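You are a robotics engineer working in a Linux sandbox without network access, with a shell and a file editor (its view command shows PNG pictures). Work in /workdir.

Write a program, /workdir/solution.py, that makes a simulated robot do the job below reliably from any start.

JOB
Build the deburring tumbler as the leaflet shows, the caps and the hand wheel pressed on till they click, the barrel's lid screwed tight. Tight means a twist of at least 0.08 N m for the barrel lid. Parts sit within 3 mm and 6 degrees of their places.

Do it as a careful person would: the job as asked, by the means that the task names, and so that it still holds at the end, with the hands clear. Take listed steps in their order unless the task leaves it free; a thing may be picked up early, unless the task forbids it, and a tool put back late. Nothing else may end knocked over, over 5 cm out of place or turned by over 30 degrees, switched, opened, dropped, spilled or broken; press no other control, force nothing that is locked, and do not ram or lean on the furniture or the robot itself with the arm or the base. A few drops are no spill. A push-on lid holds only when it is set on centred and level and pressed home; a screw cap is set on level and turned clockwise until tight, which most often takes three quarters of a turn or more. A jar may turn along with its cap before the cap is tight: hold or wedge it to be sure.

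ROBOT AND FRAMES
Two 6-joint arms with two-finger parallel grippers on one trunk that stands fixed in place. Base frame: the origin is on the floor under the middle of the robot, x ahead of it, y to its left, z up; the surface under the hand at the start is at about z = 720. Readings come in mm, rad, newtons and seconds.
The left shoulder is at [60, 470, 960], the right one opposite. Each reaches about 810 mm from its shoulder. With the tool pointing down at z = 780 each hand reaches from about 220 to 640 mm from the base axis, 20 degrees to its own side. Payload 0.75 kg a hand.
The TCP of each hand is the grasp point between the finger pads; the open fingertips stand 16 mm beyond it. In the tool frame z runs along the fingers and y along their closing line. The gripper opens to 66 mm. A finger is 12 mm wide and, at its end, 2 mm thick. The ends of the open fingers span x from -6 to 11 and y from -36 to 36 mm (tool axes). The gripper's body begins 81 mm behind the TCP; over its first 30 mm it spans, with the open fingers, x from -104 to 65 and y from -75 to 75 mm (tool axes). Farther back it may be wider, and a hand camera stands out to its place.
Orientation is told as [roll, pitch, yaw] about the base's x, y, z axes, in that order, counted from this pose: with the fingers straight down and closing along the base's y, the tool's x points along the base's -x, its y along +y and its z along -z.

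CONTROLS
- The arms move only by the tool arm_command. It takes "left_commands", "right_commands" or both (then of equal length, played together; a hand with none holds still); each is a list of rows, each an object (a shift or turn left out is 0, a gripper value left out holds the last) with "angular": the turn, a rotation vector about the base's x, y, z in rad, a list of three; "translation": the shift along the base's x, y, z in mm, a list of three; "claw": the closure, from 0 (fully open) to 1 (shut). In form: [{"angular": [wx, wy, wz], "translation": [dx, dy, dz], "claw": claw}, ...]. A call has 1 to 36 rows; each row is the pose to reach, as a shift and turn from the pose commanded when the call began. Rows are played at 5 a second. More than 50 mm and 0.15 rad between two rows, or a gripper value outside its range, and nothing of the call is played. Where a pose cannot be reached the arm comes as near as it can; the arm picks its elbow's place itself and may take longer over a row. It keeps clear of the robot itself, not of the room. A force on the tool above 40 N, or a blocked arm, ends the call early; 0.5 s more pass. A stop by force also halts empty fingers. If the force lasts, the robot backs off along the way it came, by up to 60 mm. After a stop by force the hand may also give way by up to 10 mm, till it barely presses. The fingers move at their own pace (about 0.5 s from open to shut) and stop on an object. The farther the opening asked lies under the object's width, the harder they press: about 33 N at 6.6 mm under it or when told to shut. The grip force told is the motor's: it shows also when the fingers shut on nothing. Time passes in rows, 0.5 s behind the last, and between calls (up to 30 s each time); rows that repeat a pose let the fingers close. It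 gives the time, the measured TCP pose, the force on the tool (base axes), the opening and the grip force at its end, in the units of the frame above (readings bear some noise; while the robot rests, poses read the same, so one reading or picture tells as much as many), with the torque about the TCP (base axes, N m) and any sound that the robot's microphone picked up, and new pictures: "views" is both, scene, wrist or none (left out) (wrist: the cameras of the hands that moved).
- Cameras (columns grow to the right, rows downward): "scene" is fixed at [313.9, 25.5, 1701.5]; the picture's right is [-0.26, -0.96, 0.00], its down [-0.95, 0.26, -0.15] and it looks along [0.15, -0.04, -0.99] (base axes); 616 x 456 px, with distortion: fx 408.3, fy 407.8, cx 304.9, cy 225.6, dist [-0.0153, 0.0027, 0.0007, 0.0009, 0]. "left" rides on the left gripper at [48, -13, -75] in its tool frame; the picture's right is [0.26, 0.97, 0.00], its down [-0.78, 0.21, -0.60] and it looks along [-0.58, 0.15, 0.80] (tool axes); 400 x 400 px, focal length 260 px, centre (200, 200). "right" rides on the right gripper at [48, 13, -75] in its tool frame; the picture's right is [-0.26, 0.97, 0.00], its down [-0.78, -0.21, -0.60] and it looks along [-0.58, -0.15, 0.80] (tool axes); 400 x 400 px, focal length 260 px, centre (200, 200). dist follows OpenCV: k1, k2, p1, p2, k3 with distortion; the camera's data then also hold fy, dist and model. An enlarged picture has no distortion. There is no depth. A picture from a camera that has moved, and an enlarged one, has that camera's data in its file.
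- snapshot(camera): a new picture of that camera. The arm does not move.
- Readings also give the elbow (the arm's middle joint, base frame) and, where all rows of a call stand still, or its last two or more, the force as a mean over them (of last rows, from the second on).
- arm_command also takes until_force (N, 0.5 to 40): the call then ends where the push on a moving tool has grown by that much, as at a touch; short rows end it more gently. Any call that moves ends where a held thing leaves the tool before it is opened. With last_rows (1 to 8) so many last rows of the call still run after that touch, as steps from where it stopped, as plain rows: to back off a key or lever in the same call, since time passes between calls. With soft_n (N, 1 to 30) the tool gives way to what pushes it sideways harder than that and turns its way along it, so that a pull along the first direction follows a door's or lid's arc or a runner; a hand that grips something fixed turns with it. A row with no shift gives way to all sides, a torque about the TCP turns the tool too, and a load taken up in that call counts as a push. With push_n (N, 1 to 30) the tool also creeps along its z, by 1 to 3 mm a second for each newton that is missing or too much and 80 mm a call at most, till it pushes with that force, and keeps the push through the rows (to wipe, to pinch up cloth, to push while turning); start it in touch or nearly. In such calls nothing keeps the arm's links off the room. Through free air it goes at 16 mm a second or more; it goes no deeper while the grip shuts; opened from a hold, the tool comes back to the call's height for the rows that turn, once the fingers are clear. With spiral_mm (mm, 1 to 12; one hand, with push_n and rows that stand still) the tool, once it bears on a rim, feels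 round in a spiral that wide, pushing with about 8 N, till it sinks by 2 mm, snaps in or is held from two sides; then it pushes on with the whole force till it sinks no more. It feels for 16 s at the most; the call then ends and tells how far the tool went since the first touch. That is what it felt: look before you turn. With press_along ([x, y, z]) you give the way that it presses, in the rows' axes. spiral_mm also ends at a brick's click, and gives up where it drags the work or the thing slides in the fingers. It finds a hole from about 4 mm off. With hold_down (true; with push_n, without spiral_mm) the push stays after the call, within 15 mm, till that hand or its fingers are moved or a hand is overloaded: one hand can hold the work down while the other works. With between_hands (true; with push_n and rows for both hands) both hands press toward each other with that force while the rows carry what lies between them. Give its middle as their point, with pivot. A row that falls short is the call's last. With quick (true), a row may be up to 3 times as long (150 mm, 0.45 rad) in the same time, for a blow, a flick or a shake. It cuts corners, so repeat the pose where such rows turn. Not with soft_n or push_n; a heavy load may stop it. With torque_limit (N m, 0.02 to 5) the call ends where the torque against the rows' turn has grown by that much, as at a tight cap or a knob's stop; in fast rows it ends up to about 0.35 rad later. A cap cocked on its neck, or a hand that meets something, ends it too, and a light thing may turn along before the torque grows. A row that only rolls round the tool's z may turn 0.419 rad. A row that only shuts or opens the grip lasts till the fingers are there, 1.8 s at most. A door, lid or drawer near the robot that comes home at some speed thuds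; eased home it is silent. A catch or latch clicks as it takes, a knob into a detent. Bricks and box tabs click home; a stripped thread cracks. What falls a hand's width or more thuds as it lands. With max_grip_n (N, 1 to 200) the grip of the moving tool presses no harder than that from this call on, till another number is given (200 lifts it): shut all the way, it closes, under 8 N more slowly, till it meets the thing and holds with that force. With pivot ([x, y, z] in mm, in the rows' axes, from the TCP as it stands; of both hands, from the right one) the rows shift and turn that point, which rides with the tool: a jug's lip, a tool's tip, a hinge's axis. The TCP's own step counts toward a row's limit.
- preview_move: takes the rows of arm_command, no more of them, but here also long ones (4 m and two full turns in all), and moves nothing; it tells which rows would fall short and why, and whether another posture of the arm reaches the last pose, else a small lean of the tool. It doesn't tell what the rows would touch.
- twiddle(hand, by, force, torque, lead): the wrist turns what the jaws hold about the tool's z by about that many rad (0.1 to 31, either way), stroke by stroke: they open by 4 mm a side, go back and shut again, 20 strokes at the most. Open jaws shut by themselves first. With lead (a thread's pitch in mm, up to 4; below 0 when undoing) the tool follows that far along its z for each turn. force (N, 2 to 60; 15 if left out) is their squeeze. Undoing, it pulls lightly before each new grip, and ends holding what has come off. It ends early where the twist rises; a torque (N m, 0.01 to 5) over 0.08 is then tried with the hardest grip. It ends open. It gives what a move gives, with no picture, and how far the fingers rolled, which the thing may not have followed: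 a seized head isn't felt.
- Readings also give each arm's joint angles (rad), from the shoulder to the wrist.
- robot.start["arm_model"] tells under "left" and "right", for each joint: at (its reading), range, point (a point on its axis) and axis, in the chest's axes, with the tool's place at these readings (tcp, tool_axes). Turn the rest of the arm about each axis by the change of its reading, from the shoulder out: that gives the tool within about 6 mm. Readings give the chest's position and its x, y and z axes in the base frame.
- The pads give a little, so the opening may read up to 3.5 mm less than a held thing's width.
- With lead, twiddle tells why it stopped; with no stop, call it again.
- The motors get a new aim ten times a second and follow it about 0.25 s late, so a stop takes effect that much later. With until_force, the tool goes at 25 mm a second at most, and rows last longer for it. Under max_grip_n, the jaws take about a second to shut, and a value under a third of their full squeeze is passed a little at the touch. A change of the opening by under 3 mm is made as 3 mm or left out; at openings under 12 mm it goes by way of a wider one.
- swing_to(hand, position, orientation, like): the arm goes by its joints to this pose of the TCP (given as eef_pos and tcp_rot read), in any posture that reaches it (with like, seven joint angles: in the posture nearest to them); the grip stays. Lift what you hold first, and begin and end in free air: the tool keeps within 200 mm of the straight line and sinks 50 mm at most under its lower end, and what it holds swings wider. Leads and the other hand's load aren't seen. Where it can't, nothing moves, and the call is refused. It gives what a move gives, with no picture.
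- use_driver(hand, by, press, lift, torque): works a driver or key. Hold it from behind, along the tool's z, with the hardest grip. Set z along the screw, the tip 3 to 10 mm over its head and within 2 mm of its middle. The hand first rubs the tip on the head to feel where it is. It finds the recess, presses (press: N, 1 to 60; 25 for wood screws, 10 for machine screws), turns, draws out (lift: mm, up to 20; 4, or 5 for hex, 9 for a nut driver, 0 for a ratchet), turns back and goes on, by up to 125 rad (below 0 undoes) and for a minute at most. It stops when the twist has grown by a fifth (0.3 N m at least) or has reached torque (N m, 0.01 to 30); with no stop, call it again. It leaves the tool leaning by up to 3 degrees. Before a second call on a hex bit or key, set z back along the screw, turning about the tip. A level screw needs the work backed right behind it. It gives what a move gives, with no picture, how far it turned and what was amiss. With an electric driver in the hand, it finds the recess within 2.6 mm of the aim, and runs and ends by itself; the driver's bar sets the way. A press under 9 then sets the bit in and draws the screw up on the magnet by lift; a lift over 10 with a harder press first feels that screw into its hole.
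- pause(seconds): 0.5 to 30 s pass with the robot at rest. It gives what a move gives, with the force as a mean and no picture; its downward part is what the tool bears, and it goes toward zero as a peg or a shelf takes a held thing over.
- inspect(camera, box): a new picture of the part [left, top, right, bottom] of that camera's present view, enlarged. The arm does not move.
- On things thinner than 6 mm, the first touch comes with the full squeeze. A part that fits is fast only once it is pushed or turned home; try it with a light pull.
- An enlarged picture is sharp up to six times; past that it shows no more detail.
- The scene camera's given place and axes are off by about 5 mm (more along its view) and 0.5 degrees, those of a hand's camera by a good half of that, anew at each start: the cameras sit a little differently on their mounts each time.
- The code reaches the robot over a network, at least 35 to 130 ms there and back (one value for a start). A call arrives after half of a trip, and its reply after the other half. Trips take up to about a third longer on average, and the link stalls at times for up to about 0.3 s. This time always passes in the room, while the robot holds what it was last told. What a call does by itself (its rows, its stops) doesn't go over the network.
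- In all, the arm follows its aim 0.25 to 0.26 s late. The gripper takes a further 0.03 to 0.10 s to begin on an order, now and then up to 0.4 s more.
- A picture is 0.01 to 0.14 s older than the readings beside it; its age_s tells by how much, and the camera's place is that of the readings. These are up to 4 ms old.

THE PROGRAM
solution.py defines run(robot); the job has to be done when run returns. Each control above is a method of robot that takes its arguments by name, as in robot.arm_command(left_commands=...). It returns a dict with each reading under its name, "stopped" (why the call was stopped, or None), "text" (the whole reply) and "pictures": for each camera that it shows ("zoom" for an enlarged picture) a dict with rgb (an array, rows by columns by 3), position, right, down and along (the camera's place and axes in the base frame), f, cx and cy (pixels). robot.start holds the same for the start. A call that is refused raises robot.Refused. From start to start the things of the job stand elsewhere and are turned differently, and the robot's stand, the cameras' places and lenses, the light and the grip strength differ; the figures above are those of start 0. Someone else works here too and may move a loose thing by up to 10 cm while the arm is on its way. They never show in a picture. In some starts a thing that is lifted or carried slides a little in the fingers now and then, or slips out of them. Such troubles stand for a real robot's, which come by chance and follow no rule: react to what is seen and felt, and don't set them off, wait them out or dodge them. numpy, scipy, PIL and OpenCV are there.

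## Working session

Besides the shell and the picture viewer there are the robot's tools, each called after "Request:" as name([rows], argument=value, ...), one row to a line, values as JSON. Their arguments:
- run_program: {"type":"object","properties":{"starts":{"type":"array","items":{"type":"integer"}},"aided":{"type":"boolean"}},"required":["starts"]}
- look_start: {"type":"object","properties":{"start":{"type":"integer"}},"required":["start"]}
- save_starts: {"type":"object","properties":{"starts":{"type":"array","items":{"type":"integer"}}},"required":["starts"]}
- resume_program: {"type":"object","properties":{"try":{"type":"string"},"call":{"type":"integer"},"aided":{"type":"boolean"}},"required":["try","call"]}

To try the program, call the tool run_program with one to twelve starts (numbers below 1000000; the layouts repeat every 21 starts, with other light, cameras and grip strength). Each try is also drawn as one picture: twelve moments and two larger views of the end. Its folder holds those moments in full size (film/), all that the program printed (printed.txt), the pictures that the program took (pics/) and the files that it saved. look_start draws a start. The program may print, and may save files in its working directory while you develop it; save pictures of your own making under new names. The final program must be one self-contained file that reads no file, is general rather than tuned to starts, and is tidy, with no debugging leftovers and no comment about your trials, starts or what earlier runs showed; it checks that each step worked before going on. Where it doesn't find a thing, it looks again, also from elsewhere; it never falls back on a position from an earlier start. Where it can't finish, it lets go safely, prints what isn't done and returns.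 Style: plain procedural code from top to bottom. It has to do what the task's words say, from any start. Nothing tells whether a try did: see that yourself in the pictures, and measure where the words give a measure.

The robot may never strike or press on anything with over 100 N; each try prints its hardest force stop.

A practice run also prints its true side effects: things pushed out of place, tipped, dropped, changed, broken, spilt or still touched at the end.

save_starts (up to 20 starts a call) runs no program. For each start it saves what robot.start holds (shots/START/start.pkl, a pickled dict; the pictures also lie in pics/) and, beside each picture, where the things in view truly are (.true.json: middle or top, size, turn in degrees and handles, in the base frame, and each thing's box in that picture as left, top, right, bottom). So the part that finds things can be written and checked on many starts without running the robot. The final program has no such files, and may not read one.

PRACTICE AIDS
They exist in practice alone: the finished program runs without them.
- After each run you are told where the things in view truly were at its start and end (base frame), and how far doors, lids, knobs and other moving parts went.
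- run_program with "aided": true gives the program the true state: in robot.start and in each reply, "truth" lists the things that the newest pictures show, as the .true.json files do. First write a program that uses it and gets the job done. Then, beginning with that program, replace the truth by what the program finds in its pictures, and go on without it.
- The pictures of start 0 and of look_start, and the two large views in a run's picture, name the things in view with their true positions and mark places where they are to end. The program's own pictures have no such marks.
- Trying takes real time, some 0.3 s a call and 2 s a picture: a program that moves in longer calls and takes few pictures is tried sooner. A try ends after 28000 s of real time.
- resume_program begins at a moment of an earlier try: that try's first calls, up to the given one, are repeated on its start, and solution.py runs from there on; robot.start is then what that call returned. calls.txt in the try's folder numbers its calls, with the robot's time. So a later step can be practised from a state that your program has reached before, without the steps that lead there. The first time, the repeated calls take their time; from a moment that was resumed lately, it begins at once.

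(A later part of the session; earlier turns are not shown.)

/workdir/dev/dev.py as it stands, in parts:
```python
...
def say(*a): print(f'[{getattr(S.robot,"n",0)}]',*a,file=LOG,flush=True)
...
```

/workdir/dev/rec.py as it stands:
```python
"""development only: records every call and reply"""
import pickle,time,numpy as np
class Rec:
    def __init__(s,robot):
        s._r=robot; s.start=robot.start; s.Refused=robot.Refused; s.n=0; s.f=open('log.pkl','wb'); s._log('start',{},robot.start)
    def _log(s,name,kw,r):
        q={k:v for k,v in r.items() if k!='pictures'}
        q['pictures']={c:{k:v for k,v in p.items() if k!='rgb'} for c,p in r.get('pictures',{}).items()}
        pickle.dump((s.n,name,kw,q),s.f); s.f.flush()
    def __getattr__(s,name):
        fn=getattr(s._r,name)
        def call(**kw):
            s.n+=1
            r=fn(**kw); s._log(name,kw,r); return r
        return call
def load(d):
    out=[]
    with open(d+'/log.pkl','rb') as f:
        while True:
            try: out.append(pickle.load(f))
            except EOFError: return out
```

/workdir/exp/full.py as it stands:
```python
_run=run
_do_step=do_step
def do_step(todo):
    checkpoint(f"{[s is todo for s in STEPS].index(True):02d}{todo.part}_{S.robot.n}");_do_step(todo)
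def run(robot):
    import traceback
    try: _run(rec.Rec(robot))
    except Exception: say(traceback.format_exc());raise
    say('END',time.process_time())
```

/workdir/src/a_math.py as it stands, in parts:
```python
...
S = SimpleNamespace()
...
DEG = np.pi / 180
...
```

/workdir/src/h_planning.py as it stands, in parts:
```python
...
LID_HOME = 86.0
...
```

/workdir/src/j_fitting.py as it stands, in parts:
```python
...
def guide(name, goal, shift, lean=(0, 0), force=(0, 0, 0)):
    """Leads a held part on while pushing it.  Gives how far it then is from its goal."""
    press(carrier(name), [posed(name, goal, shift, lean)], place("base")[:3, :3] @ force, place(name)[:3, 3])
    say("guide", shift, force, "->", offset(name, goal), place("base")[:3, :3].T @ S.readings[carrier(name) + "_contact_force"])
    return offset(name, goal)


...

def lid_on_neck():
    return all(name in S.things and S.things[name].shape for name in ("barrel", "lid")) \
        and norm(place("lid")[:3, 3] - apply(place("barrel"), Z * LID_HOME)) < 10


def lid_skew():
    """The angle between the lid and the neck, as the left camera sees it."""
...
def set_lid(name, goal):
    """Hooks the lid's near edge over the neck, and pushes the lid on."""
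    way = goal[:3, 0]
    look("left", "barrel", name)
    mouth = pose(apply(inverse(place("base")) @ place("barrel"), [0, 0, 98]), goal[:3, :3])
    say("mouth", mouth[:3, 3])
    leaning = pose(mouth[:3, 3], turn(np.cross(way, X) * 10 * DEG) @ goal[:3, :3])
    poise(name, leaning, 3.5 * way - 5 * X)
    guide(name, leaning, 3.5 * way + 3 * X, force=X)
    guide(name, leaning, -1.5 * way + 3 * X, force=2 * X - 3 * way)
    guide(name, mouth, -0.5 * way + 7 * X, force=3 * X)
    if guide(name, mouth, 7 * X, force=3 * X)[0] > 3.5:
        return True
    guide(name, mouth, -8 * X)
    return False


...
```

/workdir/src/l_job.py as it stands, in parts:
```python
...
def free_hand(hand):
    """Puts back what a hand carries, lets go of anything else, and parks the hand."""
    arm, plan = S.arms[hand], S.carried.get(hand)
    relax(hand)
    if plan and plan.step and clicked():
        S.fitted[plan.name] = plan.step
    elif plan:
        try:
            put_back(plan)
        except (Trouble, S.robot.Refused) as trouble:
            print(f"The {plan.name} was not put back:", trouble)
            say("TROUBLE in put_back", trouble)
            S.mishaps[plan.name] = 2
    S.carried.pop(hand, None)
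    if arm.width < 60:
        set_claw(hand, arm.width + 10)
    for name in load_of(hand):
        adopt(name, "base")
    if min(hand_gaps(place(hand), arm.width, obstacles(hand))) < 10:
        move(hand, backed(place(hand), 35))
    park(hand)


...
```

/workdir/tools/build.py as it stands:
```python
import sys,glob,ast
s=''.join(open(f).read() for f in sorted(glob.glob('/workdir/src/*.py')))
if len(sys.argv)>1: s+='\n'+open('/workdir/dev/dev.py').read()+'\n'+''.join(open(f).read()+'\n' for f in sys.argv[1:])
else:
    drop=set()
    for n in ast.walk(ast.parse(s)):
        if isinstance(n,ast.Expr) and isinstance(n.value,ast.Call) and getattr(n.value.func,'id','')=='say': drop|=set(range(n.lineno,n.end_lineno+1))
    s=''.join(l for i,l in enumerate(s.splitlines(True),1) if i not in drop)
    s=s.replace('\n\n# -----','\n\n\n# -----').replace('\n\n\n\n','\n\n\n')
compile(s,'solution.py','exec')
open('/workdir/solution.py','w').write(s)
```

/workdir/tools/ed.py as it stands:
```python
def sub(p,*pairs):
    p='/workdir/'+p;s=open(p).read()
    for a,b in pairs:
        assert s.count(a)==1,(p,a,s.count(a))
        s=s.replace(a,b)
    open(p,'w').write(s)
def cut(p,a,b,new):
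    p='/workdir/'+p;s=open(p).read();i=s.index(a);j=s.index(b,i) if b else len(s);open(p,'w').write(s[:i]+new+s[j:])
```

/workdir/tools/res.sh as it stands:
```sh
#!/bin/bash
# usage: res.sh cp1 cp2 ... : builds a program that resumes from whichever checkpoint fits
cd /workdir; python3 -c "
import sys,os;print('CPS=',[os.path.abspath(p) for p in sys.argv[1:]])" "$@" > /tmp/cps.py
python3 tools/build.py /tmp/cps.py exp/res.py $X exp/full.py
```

Request:
resume_program(try="066_start293", call=664, aided=true)

```text
start 293: the program ran to its end; ended at 1037 s after 137 calls; force stops 0; side effects: none; picture: runs/074_start293/film.png
truly, at the start (base frame, mm): chip pan middle [402.0, 3.0, 730.0], turned -133.0 degrees; bearing block middle [603.0, 25.0, 743.0], turned -144.0 degrees; bearing block middle [561.0, 128.0, 743.0], turned -144.0 degrees; bearing block middle [524.0, 111.0, 743.0], turned -132.0 degrees; bearing block middle [549.0, 40.0, 743.0], turned -145.0 degrees; drive roller middle [583.0, -188.0, 740.0], turned 143.0 degrees; idle roller middle [629.0, -210.0, 740.0], turned 143.0 degrees; tumbler barrel middle [717.0, -89.0, 769.0], turned 20.0 degrees; bearing cap middle [250.0, -208.0, 726.0], turned -165.0 degrees; bearing cap middle [351.0, -85.0, 726.0], turned -137.0 degrees; bearing cap middle [280.0, -147.0, 726.0], turned -127.0 degrees; bearing cap middle [348.0, -228.0, 726.0], turned -138.0 degrees; hand wheel middle [421.0, -219.0, 729.0], turned 54.0 degrees; barrel lid middle [364.0, -288.0, 727.0], turned 80.0 degrees; leaflet middle [675.0, -361.0, 853.0], turned -135.0 degrees; tumbler base middle [491.0, -110.0, 730.0], turned -135.0 degrees
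truly, at the end (base frame, mm): chip pan middle [491.0, -108.0, 740.0], turned -135.0 degrees; bearing block middle [527.0, -44.0, 753.0], turned -135.0 degrees; bearing block middle [455.0, -176.0, 753.0], turned -135.0 degrees; bearing block middle [557.0, -74.0, 753.0], turned -135.0 degrees; bearing block middle [425.0, -146.0, 753.0], turned -135.0 degrees; drive roller middle [468.0, -103.0, 767.0], turned 135.0 degrees; idle roller middle [506.0, -125.0, 767.0], turned -45.0 degrees; tumbler barrel middle [495.0, -105.0, 798.0], turned 135.0 degrees; bearing cap middle [527.0, -44.0, 773.0], turned 45.0 degrees; bearing cap middle [455.0, -176.0, 773.0], turned -135.0 degrees; bearing cap middle [425.0, -146.0, 773.0], turned -135.0 degrees; bearing cap middle [557.0, -74.0, 773.0], turned -135.0 degrees; hand wheel middle [405.0, -166.0, 767.0], turned 135.0 degrees; barrel lid middle [527.0, -74.0, 798.0], turned 135.0 degrees; leaflet middle [675.0, -361.0, 853.0], turned -135.0 degrees; tumbler base middle [491.0, -110.0, 730.0], turned -135.0 degrees
The tumbler is built.
```

```bash
cd /workdir && grep -v "obs \|in place\|twist" $(ls -d runs/*start293 | tail -n 1)/dev.txt | sed 's/TRUE.*yaw/yaw/; s/ base \[491.*//' | cut -c1-150 | head -n 30
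```

```text
[664] restored (0.0, '/workdir/runs/066_start293/cp_x_set.pkl')
[665] skew 6.715278035689892 [ 1.45 -1.36 91.12]
[666] guide [7. 0. 0.] [3. 0. 0.] -> [8.53 0.09 0.28] [-4.79 15.66 -5.4 ]
[667] skew 0.39509431225737557 [ 0.41 -0.36 89.48]
[668] skew 0.6210599676776423 [ 0.48 -0.45 89.35]
[668] tilt 76.93276204025325
[671] height 89.59466657603862 [-1.73  1.4   0.43]
[674] held [-0.72  0.19  0.38] yaw -46.0 tilt 90
[681] height 89.33222193742401 [-1.26  0.2   2.99]
[683] held [-0.37 -0.66  0.77] yaw 135.0 tilt 90
[690] height 89.03599722037845 [ 0.18 -0.01  0.37]
[691] held [-1.44 -0.57  0.9 ] yaw 135.0 tilt 90
[698] height 88.64367898519298 [-3.24  0.79 -0.01]
[701] held [-0.88  0.62  1.34] yaw 135.0 tilt 90
[708] height 88.37375382952105 [-1.49  1.99  3.36]
[711] held [-0.92 -0.56  1.79] yaw 134.0 tilt 90
[718] height 88.06819054697259 [-0.86  0.98  3.08]
[719] held [-0.34  0.55  1.05] yaw -46.0 tilt 90
[726] height 87.63502147241479 [ 0.46  0.66 -0.28]
[728] held [-0.95 -0.24  1.79] yaw -45.0 tilt 90
[735] height 87.33770881051925 [-0.98  0.19  1.47]
[735] held [-0.98  0.19  1.47] yaw -45.0 tilt 90
[742] height 86.97722940107325 [-2.92  0.9   2.12]
[745] held [-1.63  1.    0.3 ] yaw -44.0 tilt 90
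[752] height 86.645381530158 [-2.06  2.07  1.16]
[753] held [-0.28 -0.35  0.73] yaw 135.0 tilt 90
[760] height 86.29809856836023 [-0.69  0.03  3.19]
[763] held [-0.44  1.44  1.48] yaw 135.0 tilt 90
[770] height 85.92976797069824 [-1.58  1.84  1.87]
[771] held [-0.85  0.63  1.15] yaw 135.0 tilt 90
```

```bash
cd /workdir && python3 - <<'E'
exec(open('/workdir/tools/ed.py').read())
sub('src/j_fitting.py',
('''    if guide(name, mouth, 7 * X, force=3 * X)[0] > 3.5:
        return True
    guide(name, mouth, -8 * X)
    return False
''','''    if guide(name, mouth, 7 * X, force=3 * X)[0] < 3.5:
        guide(name, mouth, -8 * X)
        return False
    for _ in range(3):
        if lid_skew() < 3.5 * DEG:
            break
        guide(name, mouth, 7 * X, force=3 * X)
    return True
'''),
('''    """Hooks the lid's near edge over the neck, and pushes the lid on."""''','''    """Hooks the lid's near edge over the neck, pushes the lid on, and sets it straight if it is cocked."""'''),
('''def lid_on_neck():
''','''def lid_on_neck(within=10):
    """Whether the lid is so near to its home on the barrel."""
'''),
('Z * LID_HOME)) < 10','Z * LID_HOME)) < within'))
sub('src/l_job.py',
('''    elif plan:
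''','''    elif plan and not (plan.name == "lid" and lid_on_neck(6)):
'''))
E
cat > exp/relay.py <<'E'
_survey=survey;ONCE=[1]
def survey():
    _survey()
    if ONCE: ONCE.pop();del S.fitted['barrel'];say('lid parent',S.things['lid'].parent)
E
X=exp/relay.py tools/res.sh runs/066_start293/cp_13lid_687.pkl
```

```text
(no output)
```

Request:
resume_program(try="066_start293", call=687, aided=true)

```text
start 293: the program ran to its end; ended at 1155 s after 195 calls; force stops 0; side effects: none; picture: runs/075_start293/film.png
truly, at the start (base frame, mm): chip pan middle [402.0, 3.0, 730.0], turned -133.0 degrees; bearing block middle [603.0, 25.0, 743.0], turned -144.0 degrees; bearing block middle [561.0, 128.0, 743.0], turned -144.0 degrees; bearing block middle [524.0, 111.0, 743.0], turned -132.0 degrees; bearing block middle [549.0, 40.0, 743.0], turned -145.0 degrees; drive roller middle [583.0, -188.0, 740.0], turned 143.0 degrees; idle roller middle [629.0, -210.0, 740.0], turned 143.0 degrees; tumbler barrel middle [717.0, -89.0, 769.0], turned 20.0 degrees; bearing cap middle [250.0, -208.0, 726.0], turned -165.0 degrees; bearing cap middle [351.0, -85.0, 726.0], turned -137.0 degrees; bearing cap middle [280.0, -147.0, 726.0], turned -127.0 degrees; bearing cap middle [348.0, -228.0, 726.0], turned -138.0 degrees; hand wheel middle [421.0, -219.0, 729.0], turned 54.0 degrees; barrel lid middle [364.0, -288.0, 727.0], turned 80.0 degrees; leaflet middle [675.0, -361.0, 853.0], turned -135.0 degrees; tumbler base middle [491.0, -110.0, 730.0], turned -135.0 degrees
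truly, at the end (base frame, mm): chip pan middle [491.0, -108.0, 740.0], turned -135.0 degrees; bearing block middle [527.0, -44.0, 753.0], turned -135.0 degrees; bearing block middle [456.0, -175.0, 753.0], turned -135.0 degrees; bearing block middle [558.0, -74.0, 753.0], turned -135.0 degrees; bearing block middle [425.0, -145.0, 753.0], turned -135.0 degrees; drive roller middle [469.0, -102.0, 767.0], turned 135.0 degrees; idle roller middle [507.0, -124.0, 767.0], turned 135.0 degrees; tumbler barrel middle [495.0, -106.0, 797.0], turned 135.0 degrees; bearing cap middle [527.0, -44.0, 773.0], turned 45.0 degrees; bearing cap middle [456.0, -175.0, 773.0], turned -135.0 degrees; bearing cap middle [425.0, -145.0, 773.0], turned -135.0 degrees; bearing cap middle [558.0, -74.0, 773.0], turned -135.0 degrees; hand wheel middle [406.0, -165.0, 767.0], turned 135.0 degrees; barrel lid middle [526.0, -74.0, 797.0], turned 135.0 degrees; leaflet middle [675.0, -361.0, 853.0], turned -135.0 degrees; tumbler base middle [491.0, -110.0, 730.0], turned -135.0 degrees
The tumbler is built.
```

```bash
cd /workdir && grep -v "obs \|twist\|held\|in place [cw]" $(ls -d runs/*start293 | tail -n 1)/dev.txt | sed 's/TRUE.*yaw/yaw/; s/ base \[491.*//' | cut -c1-150 | awk '!/height/ || n++%4==0' | head -n 44
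```

```text
[687] restored (0.006367764362830037, '/workdir/runs/066_start293/cp_13lid_687.pkl')
[692] in place barrel 0.9540766676352151 1.03 [ 40.76  -0.42  78.93   0.55 -89.33  -0.34]
[693] survey [('lid', '[-48.76  -0.73  80.78  35.47 -84.01 -35.62]')]
[693] lid parent barrel
[693] checkpoint 12barrel_693
[693] ==== take barrel left True 56 10.0 [ 40.78  -0.42  78.99   0.57 -89.34  -0.33]
[703] hold barrel True [ 0.54  0.04  0.42 -0.03  0.23 -0.03]
[705] hold barrel True [ 0.32  0.07  0.48 -0.05  0.35 -0.05]
[712] ==== take barrel right False 56 1.4 [ -89.61 -137.     -0.05    0.02    0.02  -91.76]
[724] hold barrel True [-1.15  0.05 -1.12 -0.02  0.4   0.09]
[726] hold barrel True [-1.1   0.12 -1.47 -0.04  0.6   0.16]
[728] hold barrel True [-0.98  0.11 -1.74 -0.04  0.8   0.17]
[728] hover [ 1.43 -0.39  8.35]
[729] light 17.2 55.2
[730] guide [0, 0, 0] (0, 0, 0) -> [0.01 2.82 0.62] [ 2.19 -0.79  3.6 ]
[731] swivel [4.36 1.72 4.5 ] [-7.2, -7.2, 1.9]
[732] swivel [ 1.69  0.08 -1.1 ] [-10.0, -8.3, 5.2]
[733] swivel [-0.02  0.52 -1.74] [5.4, 4.7, 13.5]
[737] in place barrel 0.933509708542759 0.56 [ 43.47   2.53  80.03   1.36 -91.16   1.33]
[737] done barrel yaw -51.0 tilt 92
[737] checkpoint 13lid_737
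[750] barrel [0.16 2.45 3.25] [0.23 0.03 0.63] yaw -49.0 tilt 91
[754] height 89.55620594507629 [0.07 2.05 3.34]
[790] height 88.38545758397973 [-1.98  0.59  0.78]
[821] height 87.04661078670053 [0.87 1.09 2.15]
[857] height 85.68297401266592 [-3.52 -0.02 -0.21]
[878] in place lid 0.5714249936963732 0.15 [-42.81  -0.49  77.78  34.72 -85.02 -35.65]
[878] in place barrel 0.9427033702024586 0.34 [ 42.52  -0.58  77.38   0.09 -89.45   0.08]
[878] survey []
[879] lean [array([-0.4,  0.2,  0.1]), array([-0. , -0.8, -0.6]), array([-0.1,  0.3,  0.1]), array([ 0.5, -0.9, -0.7])]
[881] barrel [-0.14 -0.53  0.59] [-0.13 -0.56 -0.29] yaw 135.0 tilt 90
[882] END 16.134545069
```

```bash
cd /workdir && python3 tools/build.py && python3 tools/lint.py; cp solution.py bak/solution_final4.py; rm -rf bak/src_0500; cp -r src bak/src_0500; python3 tools/build.py exp/full.py; df -h /workdir | tail -n 1
```

```text
unused top: ['run']
long lines [] lines 2525
/dev/vda        252G   26G   56G  32% /
```

Request:
run_program(starts=[321,322,323,324,325,326,327,328,329,330,331,332], aided=true)

```text
start 321: the program ran to its end; ended at 1005 s after 768 calls; force stops 0; side effects: none; picture: runs/076_start321/film.png
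truly, at the start (base frame, mm): chip pan middle [417.0, -20.0, 730.0], turned -123.0 degrees; bearing block middle [522.0, 30.0, 743.0], turned -127.0 degrees; bearing block middle [533.0, 120.0, 743.0], turned -133.0 degrees; bearing block middle [623.0, 96.0, 743.0], turned -122.0 degrees; bearing block middle [583.0, -10.0, 743.0], turned -129.0 degrees; drive roller middle [566.0, -197.0, 740.0], turned 140.0 degrees; idle roller middle [611.0, -221.0, 740.0], turned 140.0 degrees; tumbler barrel middle [649.0, -44.0, 769.0], turned 34.0 degrees; bearing cap middle [251.0, -231.0, 726.0], turned -123.0 degrees; bearing cap middle [349.0, -80.0, 726.0], turned -97.0 degrees; bearing cap middle [313.0, -193.0, 726.0], turned -141.0 degrees; bearing cap middle [346.0, -149.0, 726.0], turned -168.0 degrees; hand wheel middle [396.0, -236.0, 729.0], turned 59.0 degrees; barrel lid middle [344.0, -277.0, 727.0], turned 71.0 degrees; roller rest middle [592.0, -204.0, 731.0], turned -130.0 degrees; leaflet middle [710.0, -328.0, 853.0], turned -135.0 degrees
truly, at the end (base frame, mm): chip pan middle [491.0, -109.0, 740.0], turned -135.0 degrees; bearing block middle [527.0, -44.0, 753.0], turned -135.0 degrees; bearing block middle [557.0, -74.0, 753.0], turned -135.0 degrees; bearing block middle [456.0, -176.0, 753.0], turned -135.0 degrees; bearing block middle [425.0, -146.0, 753.0], turned -135.0 degrees; drive roller middle [468.0, -102.0, 767.0], turned 135.0 degrees; idle roller middle [506.0, -125.0, 767.0], turned -45.0 degrees; tumbler barrel middle [495.0, -106.0, 797.0], turned 135.0 degrees; bearing cap middle [456.0, -176.0, 773.0], turned -135.0 degrees; bearing cap middle [425.0, -146.0, 773.0], turned -135.0 degrees; bearing cap middle [557.0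, -74.0, 773.0], turned -135.0 degrees; bearing cap middle [527.0, -44.0, 773.0], turned -135.0 degrees; hand wheel middle [405.0, -165.0, 767.0], turned 135.0 degrees; barrel lid middle [527.0, -74.0, 797.0], turned 135.0 degrees; roller rest middle [592.0, -204.0, 731.0], turned -131.0 degrees; leaflet middle [710.0, -328.0, 853.0], turned -135.0 degrees
The tumbler is built.

start 322: the program ran to its end; ended at 1051 s after 792 calls; force stops 0; side effects: none; picture: runs/076_start322/film.png
truly, at the start (base frame, mm): chip pan middle [427.0, 27.0, 730.0], turned -140.0 degrees; bearing block middle [595.0, 145.0, 743.0], turned -112.0 degrees; bearing block middle [539.0, 115.0, 743.0], turned -132.0 degrees; bearing block middle [637.0, 100.0, 743.0], turned -150.0 degrees; bearing block middle [584.0, 45.0, 743.0], turned -135.0 degrees; drive roller middle [563.0, -203.0, 740.0], turned 149.0 degrees; idle roller middle [611.0, -219.0, 740.0], turned 149.0 degrees; tumbler barrel middle [662.0, -75.0, 769.0], turned 22.0 degrees; bearing cap middle [266.0, -222.0, 726.0], turned -143.0 degrees; bearing cap middle [363.0, -75.0, 726.0], turned -118.0 degrees; bearing cap middle [290.0, -179.0, 726.0], turned -160.0 degrees; bearing cap middle [331.0, -208.0, 726.0], turned -142.0 degrees; hand wheel middle [375.0, -259.0, 729.0], turned 55.0 degrees; barrel lid middle [400.0, -333.0, 727.0], turned 34.0 degrees; tumbler base middle [491.0, -110.0, 730.0], turned -135.0 degrees; buckle prong middle [672.0, 205.0, 726.0], turned -122.0 degrees
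truly, at the end (base frame, mm): chip pan middle [491.0, -109.0, 740.0], turned -135.0 degrees; bearing block middle [456.0, -175.0, 753.0], turned -135.0 degrees; bearing block middle [558.0, -74.0, 753.0], turned -135.0 degrees; bearing block middle [527.0, -44.0, 753.0], turned -135.0 degrees; bearing block middle [425.0, -146.0, 753.0], turned -135.0 degrees; drive roller middle [468.0, -102.0, 767.0], turned 135.0 degrees; idle roller middle [507.0, -124.0, 767.0], turned -45.0 degrees; tumbler barrel middle [495.0, -106.0, 797.0], turned 135.0 degrees; bearing cap middle [527.0, -44.0, 773.0], turned 45.0 degrees; bearing cap middle [456.0, -176.0, 773.0], turned -135.0 degrees; bearing cap middle [425.0, -146.0, 773.0], turned 45.0 degrees; bearing cap middle [558.0, -74.0, 773.0], turned -135.0 degrees; hand wheel middle [405.0, -165.0, 767.0], turned 135.0 degrees; barrel lid middle [527.0, -74.0, 797.0], turned 135.0 degrees; roller rest middle [590.0, -206.0, 731.0], turned -121.0 degrees; leaflet middle [710.0, -328.0, 853.0], turned -135.0 degrees
Trouble: the cap 4 is not where it was
The tumbler is built.

start 323: the program ran to its end; ended at 1015 s after 755 calls; force stops 0; side effects: none; picture: runs/076_start323/film.png
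truly, at the start (base frame, mm): chip pan middle [436.0, 8.0, 730.0], turned -133.0 degrees; bearing block middle [599.0, 144.0, 743.0], turned -146.0 degrees; bearing block middle [481.0, 91.0, 743.0], turned -134.0 degrees; bearing block middle [543.0, 134.0, 743.0], turned -161.0 degrees; bearing block middle [584.0, 78.0, 743.0], turned -155.0 degrees; drive roller middle [608.0, -130.0, 740.0], turned 137.0 degrees; idle roller middle [652.0, -156.0, 740.0], turned 137.0 degrees; tumbler barrel middle [614.0, -3.0, 769.0], turned 31.0 degrees; bearing cap middle [242.0, -186.0, 726.0], turned -140.0 degrees; bearing cap middle [343.0, -42.0, 726.0], turned -150.0 degrees; bearing cap middle [390.0, -309.0, 726.0], turned -119.0 degrees; bearing cap middle [330.0, -153.0, 726.0], turned -155.0 degrees; hand wheel middle [377.0, -240.0, 729.0], turned 27.0 degrees; barrel lid middle [514.0, -294.0, 727.0], turned 31.0 degrees; tumbler base middle [491.0, -110.0, 730.0], turned -135.0 degrees; roller rest middle [633.0, -138.0, 731.0], turned -133.0 degrees
truly, at the end (base frame, mm): chip pan middle [491.0, -109.0, 740.0], turned -135.0 degrees; bearing block middle [456.0, -175.0, 753.0], turned -135.0 degrees; bearing block middle [558.0, -74.0, 753.0], turned -135.0 degrees; bearing block middle [527.0, -44.0, 753.0], turned -135.0 degrees; bearing block middle [425.0, -145.0, 753.0], turned -135.0 degrees; drive roller middle [469.0, -102.0, 767.0], turned 135.0 degrees; idle roller middle [507.0, -124.0, 767.0], turned -45.0 degrees; tumbler barrel middle [496.0, -105.0, 797.0], turned 135.0 degrees; bearing cap middle [456.0, -175.0, 773.0], turned 45.0 degrees; bearing cap middle [425.0, -145.0, 773.0], turned -135.0 degrees; bearing cap middle [558.0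, -74.0, 773.0], turned 45.0 degrees; bearing cap middle [527.0, -44.0, 773.0], turned -135.0 degrees; hand wheel middle [406.0, -165.0, 767.0], turned 135.0 degrees; barrel lid middle [528.0, -73.0, 797.0], turned 135.0 degrees; leaflet middle [699.0, -324.0, 853.0], turned -136.0 degrees; tumbler base middle [491.0, -110.0, 730.0], turned -135.0 degrees
The tumbler is built.

start 324: the program ran to its end; ended at 1013 s after 750 calls; force stops 0; side effects: none; picture: runs/076_start324/film.png
truly, at the start (base frame, mm): chip pan middle [375.0, -38.0, 730.0], turned -149.0 degrees; bearing block middle [568.0, 115.0, 743.0], turned -160.0 degrees; bearing block middle [455.0, 80.0, 743.0], turned -139.0 degrees; bearing block middle [546.0, 16.0, 743.0], turned -127.0 degrees; bearing block middle [628.0, -33.0, 743.0], turned -157.0 degrees; drive roller middle [603.0, -135.0, 740.0], turned 131.0 degrees; idle roller middle [644.0, -166.0, 740.0], turned 131.0 degrees; tumbler barrel middle [648.0, 40.0, 769.0], turned 35.0 degrees; bearing cap middle [243.0, -228.0, 726.0], turned -135.0 degrees; bearing cap middle [261.0, -119.0, 726.0], turned -92.0 degrees; bearing cap middle [314.0, -273.0, 726.0], turned -122.0 degrees; bearing cap middle [348.0, -176.0, 726.0], turned -150.0 degrees; hand wheel middle [398.0, -236.0, 729.0], turned 66.0 degrees; barrel lid middle [396.0, -336.0, 727.0], turned 32.0 degrees; tumbler base middle [491.0, -110.0, 730.0], turned -135.0 degrees; roller rest middle [627.0, -147.0, 731.0], turned -139.0 degrees
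truly, at the end (base frame, mm): chip pan middle [490.0, -110.0, 740.0], turned -135.0 degrees; bearing block middle [527.0, -44.0, 753.0], turned -135.0 degrees; bearing block middle [557.0, -74.0, 753.0], turned -135.0 degrees; bearing block middle [455.0, -176.0, 753.0], turned -135.0 degrees; bearing block middle [425.0, -146.0, 753.0], turned -135.0 degrees; drive roller middle [468.0, -103.0, 767.0], turned 135.0 degrees; idle roller middle [506.0, -125.0, 767.0], turned 135.0 degrees; tumbler barrel middle [495.0, -106.0, 797.0], turned 135.0 degrees; bearing cap middle [455.0, -176.0, 773.0], turned 45.0 degrees; bearing cap middle [425.0, -146.0, 773.0], turned -135.0 degrees; bearing cap middle [557.0, -74.0, 773.0], turned 45.0 degrees; bearing cap middle [527.0, -44.0, 773.0], turned -135.0 degrees; hand wheel middle [405.0, -166.0, 767.0], turned 135.0 degrees; barrel lid middle [527.0, -74.0, 797.0], turned 135.0 degrees; tumbler base middle [491.0, -110.0, 730.0], turned -135.0 degrees; leaflet middle [724.0, -294.0, 853.0], turned -136.0 degrees
The tumbler is built.

start 325: the program ran to its end; ended at 1013 s after 792 calls; force stops 0; side effects: none; picture: runs/076_start325/film.png
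truly, at the start (base frame, mm): chip pan middle [379.0, -39.0, 730.0], turned -122.0 degrees; bearing block middle [468.0, 96.0, 743.0], turned -137.0 degrees; bearing block middle [593.0, 14.0, 743.0], turned -158.0 degrees; bearing block middle [551.0, 114.0, 743.0], turned -90.0 degrees; bearing block middle [507.0, 73.0, 743.0], turned -108.0 degrees; drive roller middle [617.0, -143.0, 740.0], turned 126.0 degrees; idle roller middle [656.0, -177.0, 740.0], turned 126.0 degrees; tumbler barrel middle [666.0, 59.0, 769.0], turned 63.0 degrees; bearing cap middle [232.0, -142.0, 726.0], turned -141.0 degrees; bearing cap middle [276.0, -111.0, 726.0], turned -127.0 degrees; bearing cap middle [366.0, -222.0, 726.0], turned -155.0 degrees; bearing cap middle [343.0, -149.0, 726.0], turned -128.0 degrees; hand wheel middle [485.0, -251.0, 729.0], turned 44.0 degrees; barrel lid middle [381.0, -330.0, 727.0], turned 28.0 degrees; tumbler base middle [491.0, -110.0, 730.0], turned -135.0 degrees; leaflet middle [710.0, -328.0, 853.0], turned -135.0 degrees
truly, at the end (base frame, mm): chip pan middle [490.0, -110.0, 740.0], turned -135.0 degrees; bearing block middle [558.0, -74.0, 753.0], turned -135.0 degrees; bearing block middle [426.0, -145.0, 753.0], turned -135.0 degrees; bearing block middle [456.0, -175.0, 753.0], turned -135.0 degrees; bearing block middle [527.0, -43.0, 753.0], turned -135.0 degrees; drive roller middle [469.0, -101.0, 767.0], turned 135.0 degrees; idle roller middle [508.0, -124.0, 767.0], turned 135.0 degrees; tumbler barrel middle [496.0, -105.0, 797.0], turned 134.0 degrees; bearing cap middle [426.0, -145.0, 773.0], turned 45.0 degrees; bearing cap middle [456.0, -175.0, 773.0], turned -135.0 degrees; bearing cap middle [558.0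, -74.0, 773.0], turned -135.0 degrees; bearing cap middle [527.0, -43.0, 773.0], turned -135.0 degrees; hand wheel middle [406.0, -164.0, 767.0], turned 135.0 degrees; barrel lid middle [528.0, -73.0, 797.0], turned 135.0 degrees; leaflet middle [710.0, -328.0, 853.0], turned -135.0 degrees; tumbler base middle [491.0, -110.0, 730.0], turned -135.0 degrees
The tumbler is built.

start 326: the program ran to its end; ended at 1038 s after 761 calls; force stops 0; side effects: none; picture: runs/076_start326/film.png
truly, at the start (base frame, mm): chip pan middle [418.0, 5.0, 730.0], turned -124.0 degrees; bearing block middle [480.0, 73.0, 743.0], turned -101.0 degrees; bearing block middle [549.0, 118.0, 743.0], turned -135.0 degrees; bearing block middle [588.0, 93.0, 743.0], turned -111.0 degrees; bearing block middle [524.0, 25.0, 743.0], turned -136.0 degrees; drive roller middle [568.0, -199.0, 740.0], turned 144.0 degrees; idle roller middle [615.0, -220.0, 740.0], turned 144.0 degrees; tumbler barrel middle [642.0, -56.0, 769.0], turned 16.0 degrees; bearing cap middle [336.0, -76.0, 726.0], turned -165.0 degrees; bearing cap middle [269.0, -134.0, 726.0], turned -156.0 degrees; bearing cap middle [406.0, -213.0, 726.0], turned -160.0 degrees; bearing cap middle [312.0, -179.0, 726.0], turned -124.0 degrees; hand wheel middle [353.0, -254.0, 729.0], turned 36.0 degrees; barrel lid middle [439.0, -292.0, 727.0], turned 73.0 degrees; tumbler base middle [491.0, -110.0, 730.0], turned -135.0 degrees; roller rest middle [594.0, -205.0, 731.0], turned -126.0 degrees
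truly, at the end (base frame, mm): chip pan middle [491.0, -109.0, 740.0], turned -135.0 degrees; bearing block middle [558.0, -74.0, 753.0], turned -135.0 degrees; bearing block middle [527.0, -44.0, 753.0], turned -135.0 degrees; bearing block middle [456.0, -175.0, 753.0], turned -135.0 degrees; bearing block middle [425.0, -145.0, 753.0], turned -135.0 degrees; drive roller middle [468.0, -102.0, 767.0], turned 135.0 degrees; idle roller middle [506.0, -125.0, 767.0], turned -45.0 degrees; tumbler barrel middle [494.0, -106.0, 797.0], turned 135.0 degrees; bearing cap middle [456.0, -175.0, 773.0], turned -135.0 degrees; bearing cap middle [425.0, -145.0, 773.0], turned 45.0 degrees; bearing cap middle [558.0, -74.0, 773.0], turned -135.0 degrees; bearing cap middle [527.0, -44.0, 773.0], turned -135.0 degrees; hand wheel middle [405.0, -165.0, 767.0], turned 135.0 degrees; barrel lid middle [526.0, -75.0, 797.0], turned 135.0 degrees; roller rest middle [594.0, -205.0, 731.0], turned -127.0 degrees; leaflet middle [710.0, -328.0, 853.0], turned -135.0 degrees
The tumbler is built.

start 327: the program ran to its end; ended at 1032 s after 819 calls; force stops 0; side effects: none; picture: runs/076_start327/film.png
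truly, at the start (base frame, mm): chip pan middle [456.0, 26.0, 730.0], turned -136.0 degrees; bearing block middle [639.0, 121.0, 743.0], turned -109.0 degrees; bearing block middle [520.0, 108.0, 743.0], turned -116.0 degrees; bearing block middle [569.0, -11.0, 743.0], turned -120.0 degrees; bearing block middle [602.0, -37.0, 743.0], turned -127.0 degrees; drive roller middle [554.0, -189.0, 740.0], turned 132.0 degrees; idle roller middle [596.0, -219.0, 740.0], turned 132.0 degrees; tumbler barrel middle [692.0, -47.0, 769.0], turned 76.0 degrees; bearing cap middle [275.0, -171.0, 726.0], turned -164.0 degrees; bearing cap middle [321.0, -104.0, 726.0], turned -148.0 degrees; bearing cap middle [278.0, -244.0, 726.0], turned -167.0 degrees; bearing cap middle [335.0, -158.0, 726.0], turned -140.0 degrees; hand wheel middle [386.0, -227.0, 729.0], turned 66.0 degrees; barrel lid middle [458.0, -339.0, 727.0], turned 57.0 degrees; tumbler base middle [491.0, -110.0, 730.0], turned -135.0 degrees; roller rest middle [579.0, -200.0, 731.0], turned -138.0 degrees
truly, at the end (base frame, mm): chip pan middle [490.0, -110.0, 740.0], turned -135.0 degrees; bearing block middle [527.0, -44.0, 753.0], turned -135.0 degrees; bearing block middle [557.0, -74.0, 753.0], turned -135.0 degrees; bearing block middle [455.0, -176.0, 753.0], turned -135.0 degrees; bearing block middle [425.0, -146.0, 753.0], turned -135.0 degrees; drive roller middle [468.0, -103.0, 767.0], turned 135.0 degrees; idle roller middle [506.0, -126.0, 767.0], turned 135.0 degrees; tumbler barrel middle [495.0, -106.0, 797.0], turned -45.0 degrees; bearing cap middle [455.0, -176.0, 773.0], turned -135.0 degrees; bearing cap middle [425.0, -146.0, 773.0], turned -135.0 degrees; bearing cap middle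 [557.0, -74.0, 773.0], turned 45.0 degrees; bearing cap middle [527.0, -44.0, 773.0], turned -135.0 degrees; hand wheel middle [404.0, -166.0, 767.0], turned 135.0 degrees; barrel lid middle [526.0, -74.0, 797.0], turned 135.0 degrees; leaflet middle [691.0, -334.0, 853.0], turned -137.0 degrees; roller rest middle [579.0, -200.0, 731.0], turned -138.0 degrees
The tumbler is built.

start 328: the program ran to its end; ended at 1074 s after 777 calls; force stops 0; side effects: none; picture: runs/076_start328/film.png
truly, at the start (base frame, mm): chip pan middle [397.0, -32.0, 730.0], turned -144.0 degrees; bearing block middle [571.0, 183.0, 743.0], turned -96.0 degrees; bearing block middle [507.0, 125.0, 743.0], turned -148.0 degrees; bearing block middle [605.0, 127.0, 743.0], turned -120.0 degrees; bearing block middle [567.0, 97.0, 743.0], turned -105.0 degrees; drive roller middle [625.0, -139.0, 740.0], turned 152.0 degrees; idle roller middle [674.0, -152.0, 740.0], turned 152.0 degrees; tumbler barrel middle [667.0, 22.0, 769.0], turned 27.0 degrees; bearing cap middle [238.0, -227.0, 726.0], turned -125.0 degrees; bearing cap middle [307.0, -66.0, 726.0], turned -136.0 degrees; bearing cap middle [272.0, -124.0, 726.0], turned -153.0 degrees; bearing cap middle [342.0, -110.0, 726.0], turned -162.0 degrees; hand wheel middle [352.0, -267.0, 729.0], turned 38.0 degrees; barrel lid middle [473.0, -331.0, 727.0], turned 66.0 degrees; tumbler base middle [491.0, -110.0, 730.0], turned -135.0 degrees; leaflet middle [710.0, -328.0, 853.0], turned -135.0 degrees
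truly, at the end (base frame, mm): chip pan middle [492.0, -108.0, 740.0], turned -135.0 degrees; bearing block middle [527.0, -43.0, 753.0], turned -135.0 degrees; bearing block middle [557.0, -74.0, 753.0], turned -135.0 degrees; bearing block middle [426.0, -145.0, 753.0], turned -135.0 degrees; bearing block middle [456.0, -176.0, 753.0], turned -135.0 degrees; drive roller middle [469.0, -102.0, 767.0], turned 135.0 degrees; idle roller middle [507.0, -124.0, 767.0], turned 135.0 degrees; tumbler barrel middle [496.0, -105.0, 797.0], turned 135.0 degrees; bearing cap middle [557.0, -74.0, 773.0], turned -135.0 degrees; bearing cap middle [426.0, -145.0, 773.0], turned -135.0 degrees; bearing cap middle [456.0, -176.0, 773.0], turned 45.0 degrees; bearing cap middle [527.0, -43.0, 773.0], turned -135.0 degrees; hand wheel middle [405.0, -165.0, 767.0], turned 135.0 degrees; barrel lid middle [528.0, -73.0, 797.0], turned 135.0 degrees; leaflet middle [710.0, -328.0, 853.0], turned -135.0 degrees; tumbler base middle [491.0, -110.0, 730.0], turned -135.0 degrees
The tumbler is built.

start 329: the program ran to its end; ended at 1132 s after 832 calls; force stops 0; side effects: none; picture: runs/076_start329/film.png
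truly, at the start (base frame, mm): chip pan middle [439.0, 1.0, 730.0], turned -129.0 degrees; bearing block middle [672.0, 88.0, 743.0], turned -160.0 degrees; bearing block middle [484.0, 90.0, 743.0], turned -134.0 degrees; bearing block middle [573.0, 155.0, 743.0], turned -111.0 degrees; bearing block middle [559.0, 90.0, 743.0], turned -162.0 degrees; drive roller middle [538.0, -209.0, 740.0], turned 141.0 degrees; idle roller middle [584.0, -232.0, 740.0], turned 141.0 degrees; tumbler barrel middle [622.0, -43.0, 769.0], turned 39.0 degrees; bearing cap middle [236.0, -149.0, 726.0], turned -137.0 degrees; bearing cap middle [321.0, -87.0, 726.0], turned -105.0 degrees; bearing cap middle [320.0, -194.0, 726.0], turned -144.0 degrees; bearing cap middle [372.0, -167.0, 726.0], turned -158.0 degrees; hand wheel middle [377.0, -254.0, 729.0], turned 35.0 degrees; barrel lid middle [439.0, -348.0, 727.0], turned 54.0 degrees; tumbler base middle [491.0, -110.0, 730.0], turned -135.0 degrees; roller rest middle [564.0, -216.0, 731.0], turned -129.0 degrees
truly, at the end (base frame, mm): chip pan middle [491.0, -109.0, 740.0], turned -135.0 degrees; bearing block middle [558.0, -74.0, 753.0], turned -135.0 degrees; bearing block middle [527.0, -44.0, 753.0], turned -135.0 degrees; bearing block middle [456.0, -176.0, 753.0], turned -135.0 degrees; bearing block middle [425.0, -146.0, 753.0], turned -135.0 degrees; drive roller middle [468.0, -102.0, 767.0], turned 135.0 degrees; idle roller middle [506.0, -125.0, 767.0], turned -45.0 degrees; tumbler barrel middle [495.0, -106.0, 797.0], turned -45.0 degrees; bearing cap middle [425.0, -146.0, 773.0], turned 45.0 degrees; bearing cap middle [456.0, -176.0, 773.0], turned -135.0 degrees; bearing cap middle [527.0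, -44.0, 773.0], turned -135.0 degrees; bearing cap middle [558.0, -74.0, 773.0], turned -135.0 degrees; hand wheel middle [405.0, -165.0, 767.0], turned 135.0 degrees; barrel lid middle [526.0, -74.0, 797.0], turned 135.0 degrees; roller rest middle [564.0, -216.0, 731.0], turned -129.0 degrees; leaflet middle [696.0, -328.0, 853.0], turned -133.0 degrees
Trouble: the cap 4 is not where it was
The tumbler is built.

start 330: the program ran to its end; ended at 1066 s after 806 calls; force stops 0; side effects: none; picture: runs/076_start330/film.png
truly, at the start (base frame, mm): chip pan middle [448.0, 50.0, 730.0], turned -133.0 degrees; bearing block middle [658.0, 114.0, 743.0], turned -159.0 degrees; bearing block middle [516.0, 139.0, 743.0], turned -152.0 degrees; bearing block middle [555.0, 107.0, 743.0], turned -126.0 degrees; bearing block middle [619.0, 1.0, 743.0], turned -169.0 degrees; drive roller middle [620.0, -142.0, 740.0], turned 150.0 degrees; idle roller middle [668.0, -158.0, 740.0], turned 150.0 degrees; tumbler barrel middle [677.0, 37.0, 769.0], turned 36.0 degrees; bearing cap middle [263.0, -153.0, 726.0], turned -122.0 degrees; bearing cap middle [284.0, -255.0, 726.0], turned -166.0 degrees; bearing cap middle [388.0, -74.0, 726.0], turned -145.0 degrees; hand wheel middle [383.0, -236.0, 729.0], turned 75.0 degrees; barrel lid middle [539.0, -292.0, 727.0], turned 20.0 degrees; tumbler base middle [491.0, -110.0, 730.0], turned -135.0 degrees; roller rest middle [646.0, -145.0, 731.0], turned -120.0 degrees; buckle prong middle [672.0, 205.0, 726.0], turned -122.0 degrees
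truly, at the end (base frame, mm): chip pan middle [490.0, -110.0, 740.0], turned -135.0 degrees; bearing block middle [425.0, -146.0, 753.0], turned -135.0 degrees; bearing block middle [527.0, -44.0, 753.0], turned -135.0 degrees; bearing block middle [456.0, -176.0, 753.0], turned -135.0 degrees; bearing block middle [557.0, -74.0, 753.0], turned -135.0 degrees; drive roller middle [469.0, -102.0, 767.0], turned 135.0 degrees; idle roller middle [507.0, -125.0, 767.0], turned 135.0 degrees; tumbler barrel middle [495.0, -106.0, 797.0], turned 135.0 degrees; bearing cap middle [456.0, -176.0, 773.0], turned -135.0 degrees; bearing cap middle [425.0, -146.0, 773.0], turned -135.0 degrees; bearing cap middle [557.0, -74.0, 773.0], turned 45.0 degrees; bearing cap middle [527.0, -44.0, 773.0], turned -135.0 degrees; hand wheel middle [405.0, -165.0, 767.0], turned 135.0 degrees; barrel lid middle [527.0, -74.0, 797.0], turned 135.0 degrees; leaflet middle [710.0, -328.0, 853.0], turned -135.0 degrees; tumbler base middle [491.0, -110.0, 730.0], turned -135.0 degrees
The tumbler is built.

start 331: the program ran to its end; ended at 1013 s after 755 calls; force stops 0; side effects: none; picture: runs/076_start331/film.png
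truly, at the start (base frame, mm): chip pan middle [357.0, -49.0, 730.0], turned -131.0 degrees; bearing block middle [478.0, 65.0, 743.0], turned -102.0 degrees; bearing block middle [530.0, 81.0, 743.0], turned -106.0 degrees; bearing block middle [499.0, 129.0, 743.0], turned -141.0 degrees; bearing block middle [520.0, 33.0, 743.0], turned -128.0 degrees; drive roller middle [534.0, -203.0, 740.0], turned 131.0 degrees; idle roller middle [575.0, -234.0, 740.0], turned 131.0 degrees; tumbler barrel middle [604.0, -3.0, 769.0], turned 53.0 degrees; bearing cap middle [259.0, -235.0, 726.0], turned -139.0 degrees; bearing cap middle [280.0, -142.0, 726.0], turned -147.0 degrees; bearing cap middle [324.0, -195.0, 726.0], turned -128.0 degrees; bearing cap middle [379.0, -173.0, 726.0], turned -160.0 degrees; hand wheel middle [376.0, -258.0, 729.0], turned 25.0 degrees; barrel lid middle [452.0, -305.0, 727.0], turned 30.0 degrees; roller rest middle [558.0, -214.0, 731.0], turned -139.0 degrees; leaflet middle [691.0, -339.0, 853.0], turned -135.0 degrees
truly, at the end (base frame, mm): chip pan middle [491.0, -109.0, 740.0], turned -135.0 degrees; bearing block middle [527.0, -44.0, 753.0], turned -135.0 degrees; bearing block middle [456.0, -176.0, 753.0], turned -135.0 degrees; bearing block middle [557.0, -74.0, 753.0], turned -135.0 degrees; bearing block middle [425.0, -146.0, 753.0], turned -135.0 degrees; drive roller middle [468.0, -102.0, 767.0], turned 135.0 degrees; idle roller middle [507.0, -125.0, 767.0], turned -45.0 degrees; tumbler barrel middle [495.0, -106.0, 797.0], turned 135.0 degrees; bearing cap middle [456.0, -176.0, 773.0], turned -135.0 degrees; bearing cap middle [425.0, -146.0, 773.0], turned -135.0 degrees; bearing cap middle [527.0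, -44.0, 773.0], turned -135.0 degrees; bearing cap middle [557.0, -74.0, 773.0], turned -135.0 degrees; hand wheel middle [405.0, -165.0, 767.0], turned 135.0 degrees; barrel lid middle [527.0, -74.0, 797.0], turned 135.0 degrees; roller rest middle [558.0, -214.0, 731.0], turned -139.0 degrees; leaflet middle [691.0, -339.0, 853.0], turned -135.0 degrees
The tumbler is built.

start 332: the program ran to its end; ended at 1140 s after 803 calls; force stops 0; side effects: none; picture: runs/076_start332/film.png
truly, at the start (base frame, mm): chip pan middle [438.0, 22.0, 730.0], turned -114.0 degrees; bearing block middle [586.0, 151.0, 743.0], turned -158.0 degrees; bearing block middle [486.0, 101.0, 743.0], turned -139.0 degrees; bearing block middle [526.0, 114.0, 743.0], turned -104.0 degrees; bearing block middle [583.0, 73.0, 743.0], turned -141.0 degrees; drive roller middle [597.0, -151.0, 740.0], turned 128.0 degrees; idle roller middle [637.0, -183.0, 740.0], turned 128.0 degrees; tumbler barrel middle [636.0, 11.0, 769.0], turned 45.0 degrees; bearing cap middle [228.0, -154.0, 726.0], turned -116.0 degrees; bearing cap middle [318.0, -100.0, 726.0], turned -130.0 degrees; bearing cap middle [326.0, -245.0, 726.0], turned -143.0 degrees; bearing cap middle [303.0, -154.0, 726.0], turned 180.0 degrees; hand wheel middle [498.0, -258.0, 729.0], turned 27.0 degrees; barrel lid middle [466.0, -349.0, 727.0], turned 23.0 degrees; tumbler base middle [491.0, -110.0, 730.0], turned -135.0 degrees; leaflet middle [715.0, -311.0, 853.0], turned -134.0 degrees
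truly, at the end (base frame, mm): chip pan middle [490.0, -110.0, 740.0], turned -135.0 degrees; bearing block middle [456.0, -175.0, 753.0], turned -135.0 degrees; bearing block middle [558.0, -74.0, 753.0], turned -135.0 degrees; bearing block middle [527.0, -44.0, 753.0], turned -135.0 degrees; bearing block middle [425.0, -146.0, 753.0], turned -135.0 degrees; drive roller middle [468.0, -103.0, 767.0], turned 135.0 degrees; idle roller middle [507.0, -125.0, 767.0], turned -45.0 degrees; tumbler barrel middle [495.0, -106.0, 797.0], turned 135.0 degrees; bearing cap middle [425.0, -146.0, 773.0], turned 45.0 degrees; bearing cap middle [456.0, -175.0, 773.0], turned -135.0 degrees; bearing cap middle [558.0, -74.0, 773.0], turned -135.0 degrees; bearing cap middle [527.0, -44.0, 773.0], turned -135.0 degrees; hand wheel middle [404.0, -166.0, 767.0], turned 135.0 degrees; barrel lid middle [527.0, -74.0, 797.0], turned 135.0 degrees; leaflet middle [715.0, -311.0, 853.0], turned -134.0 degrees; tumbler base middle [491.0, -110.0, 730.0], turned -135.0 degrees
The tumbler is built.
```

```bash
cd /workdir && python3 tools/build.py && python3 tools/lint.py; cmp solution.py bak/solution_final4.py && echo same; wc -l solution.py; ls runs | tail -5
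```

```text
unused top: ['run']
long lines [] lines 2525
same
2525 solution.py
076_start328
076_start329
076_start330
076_start331
076_start332
```

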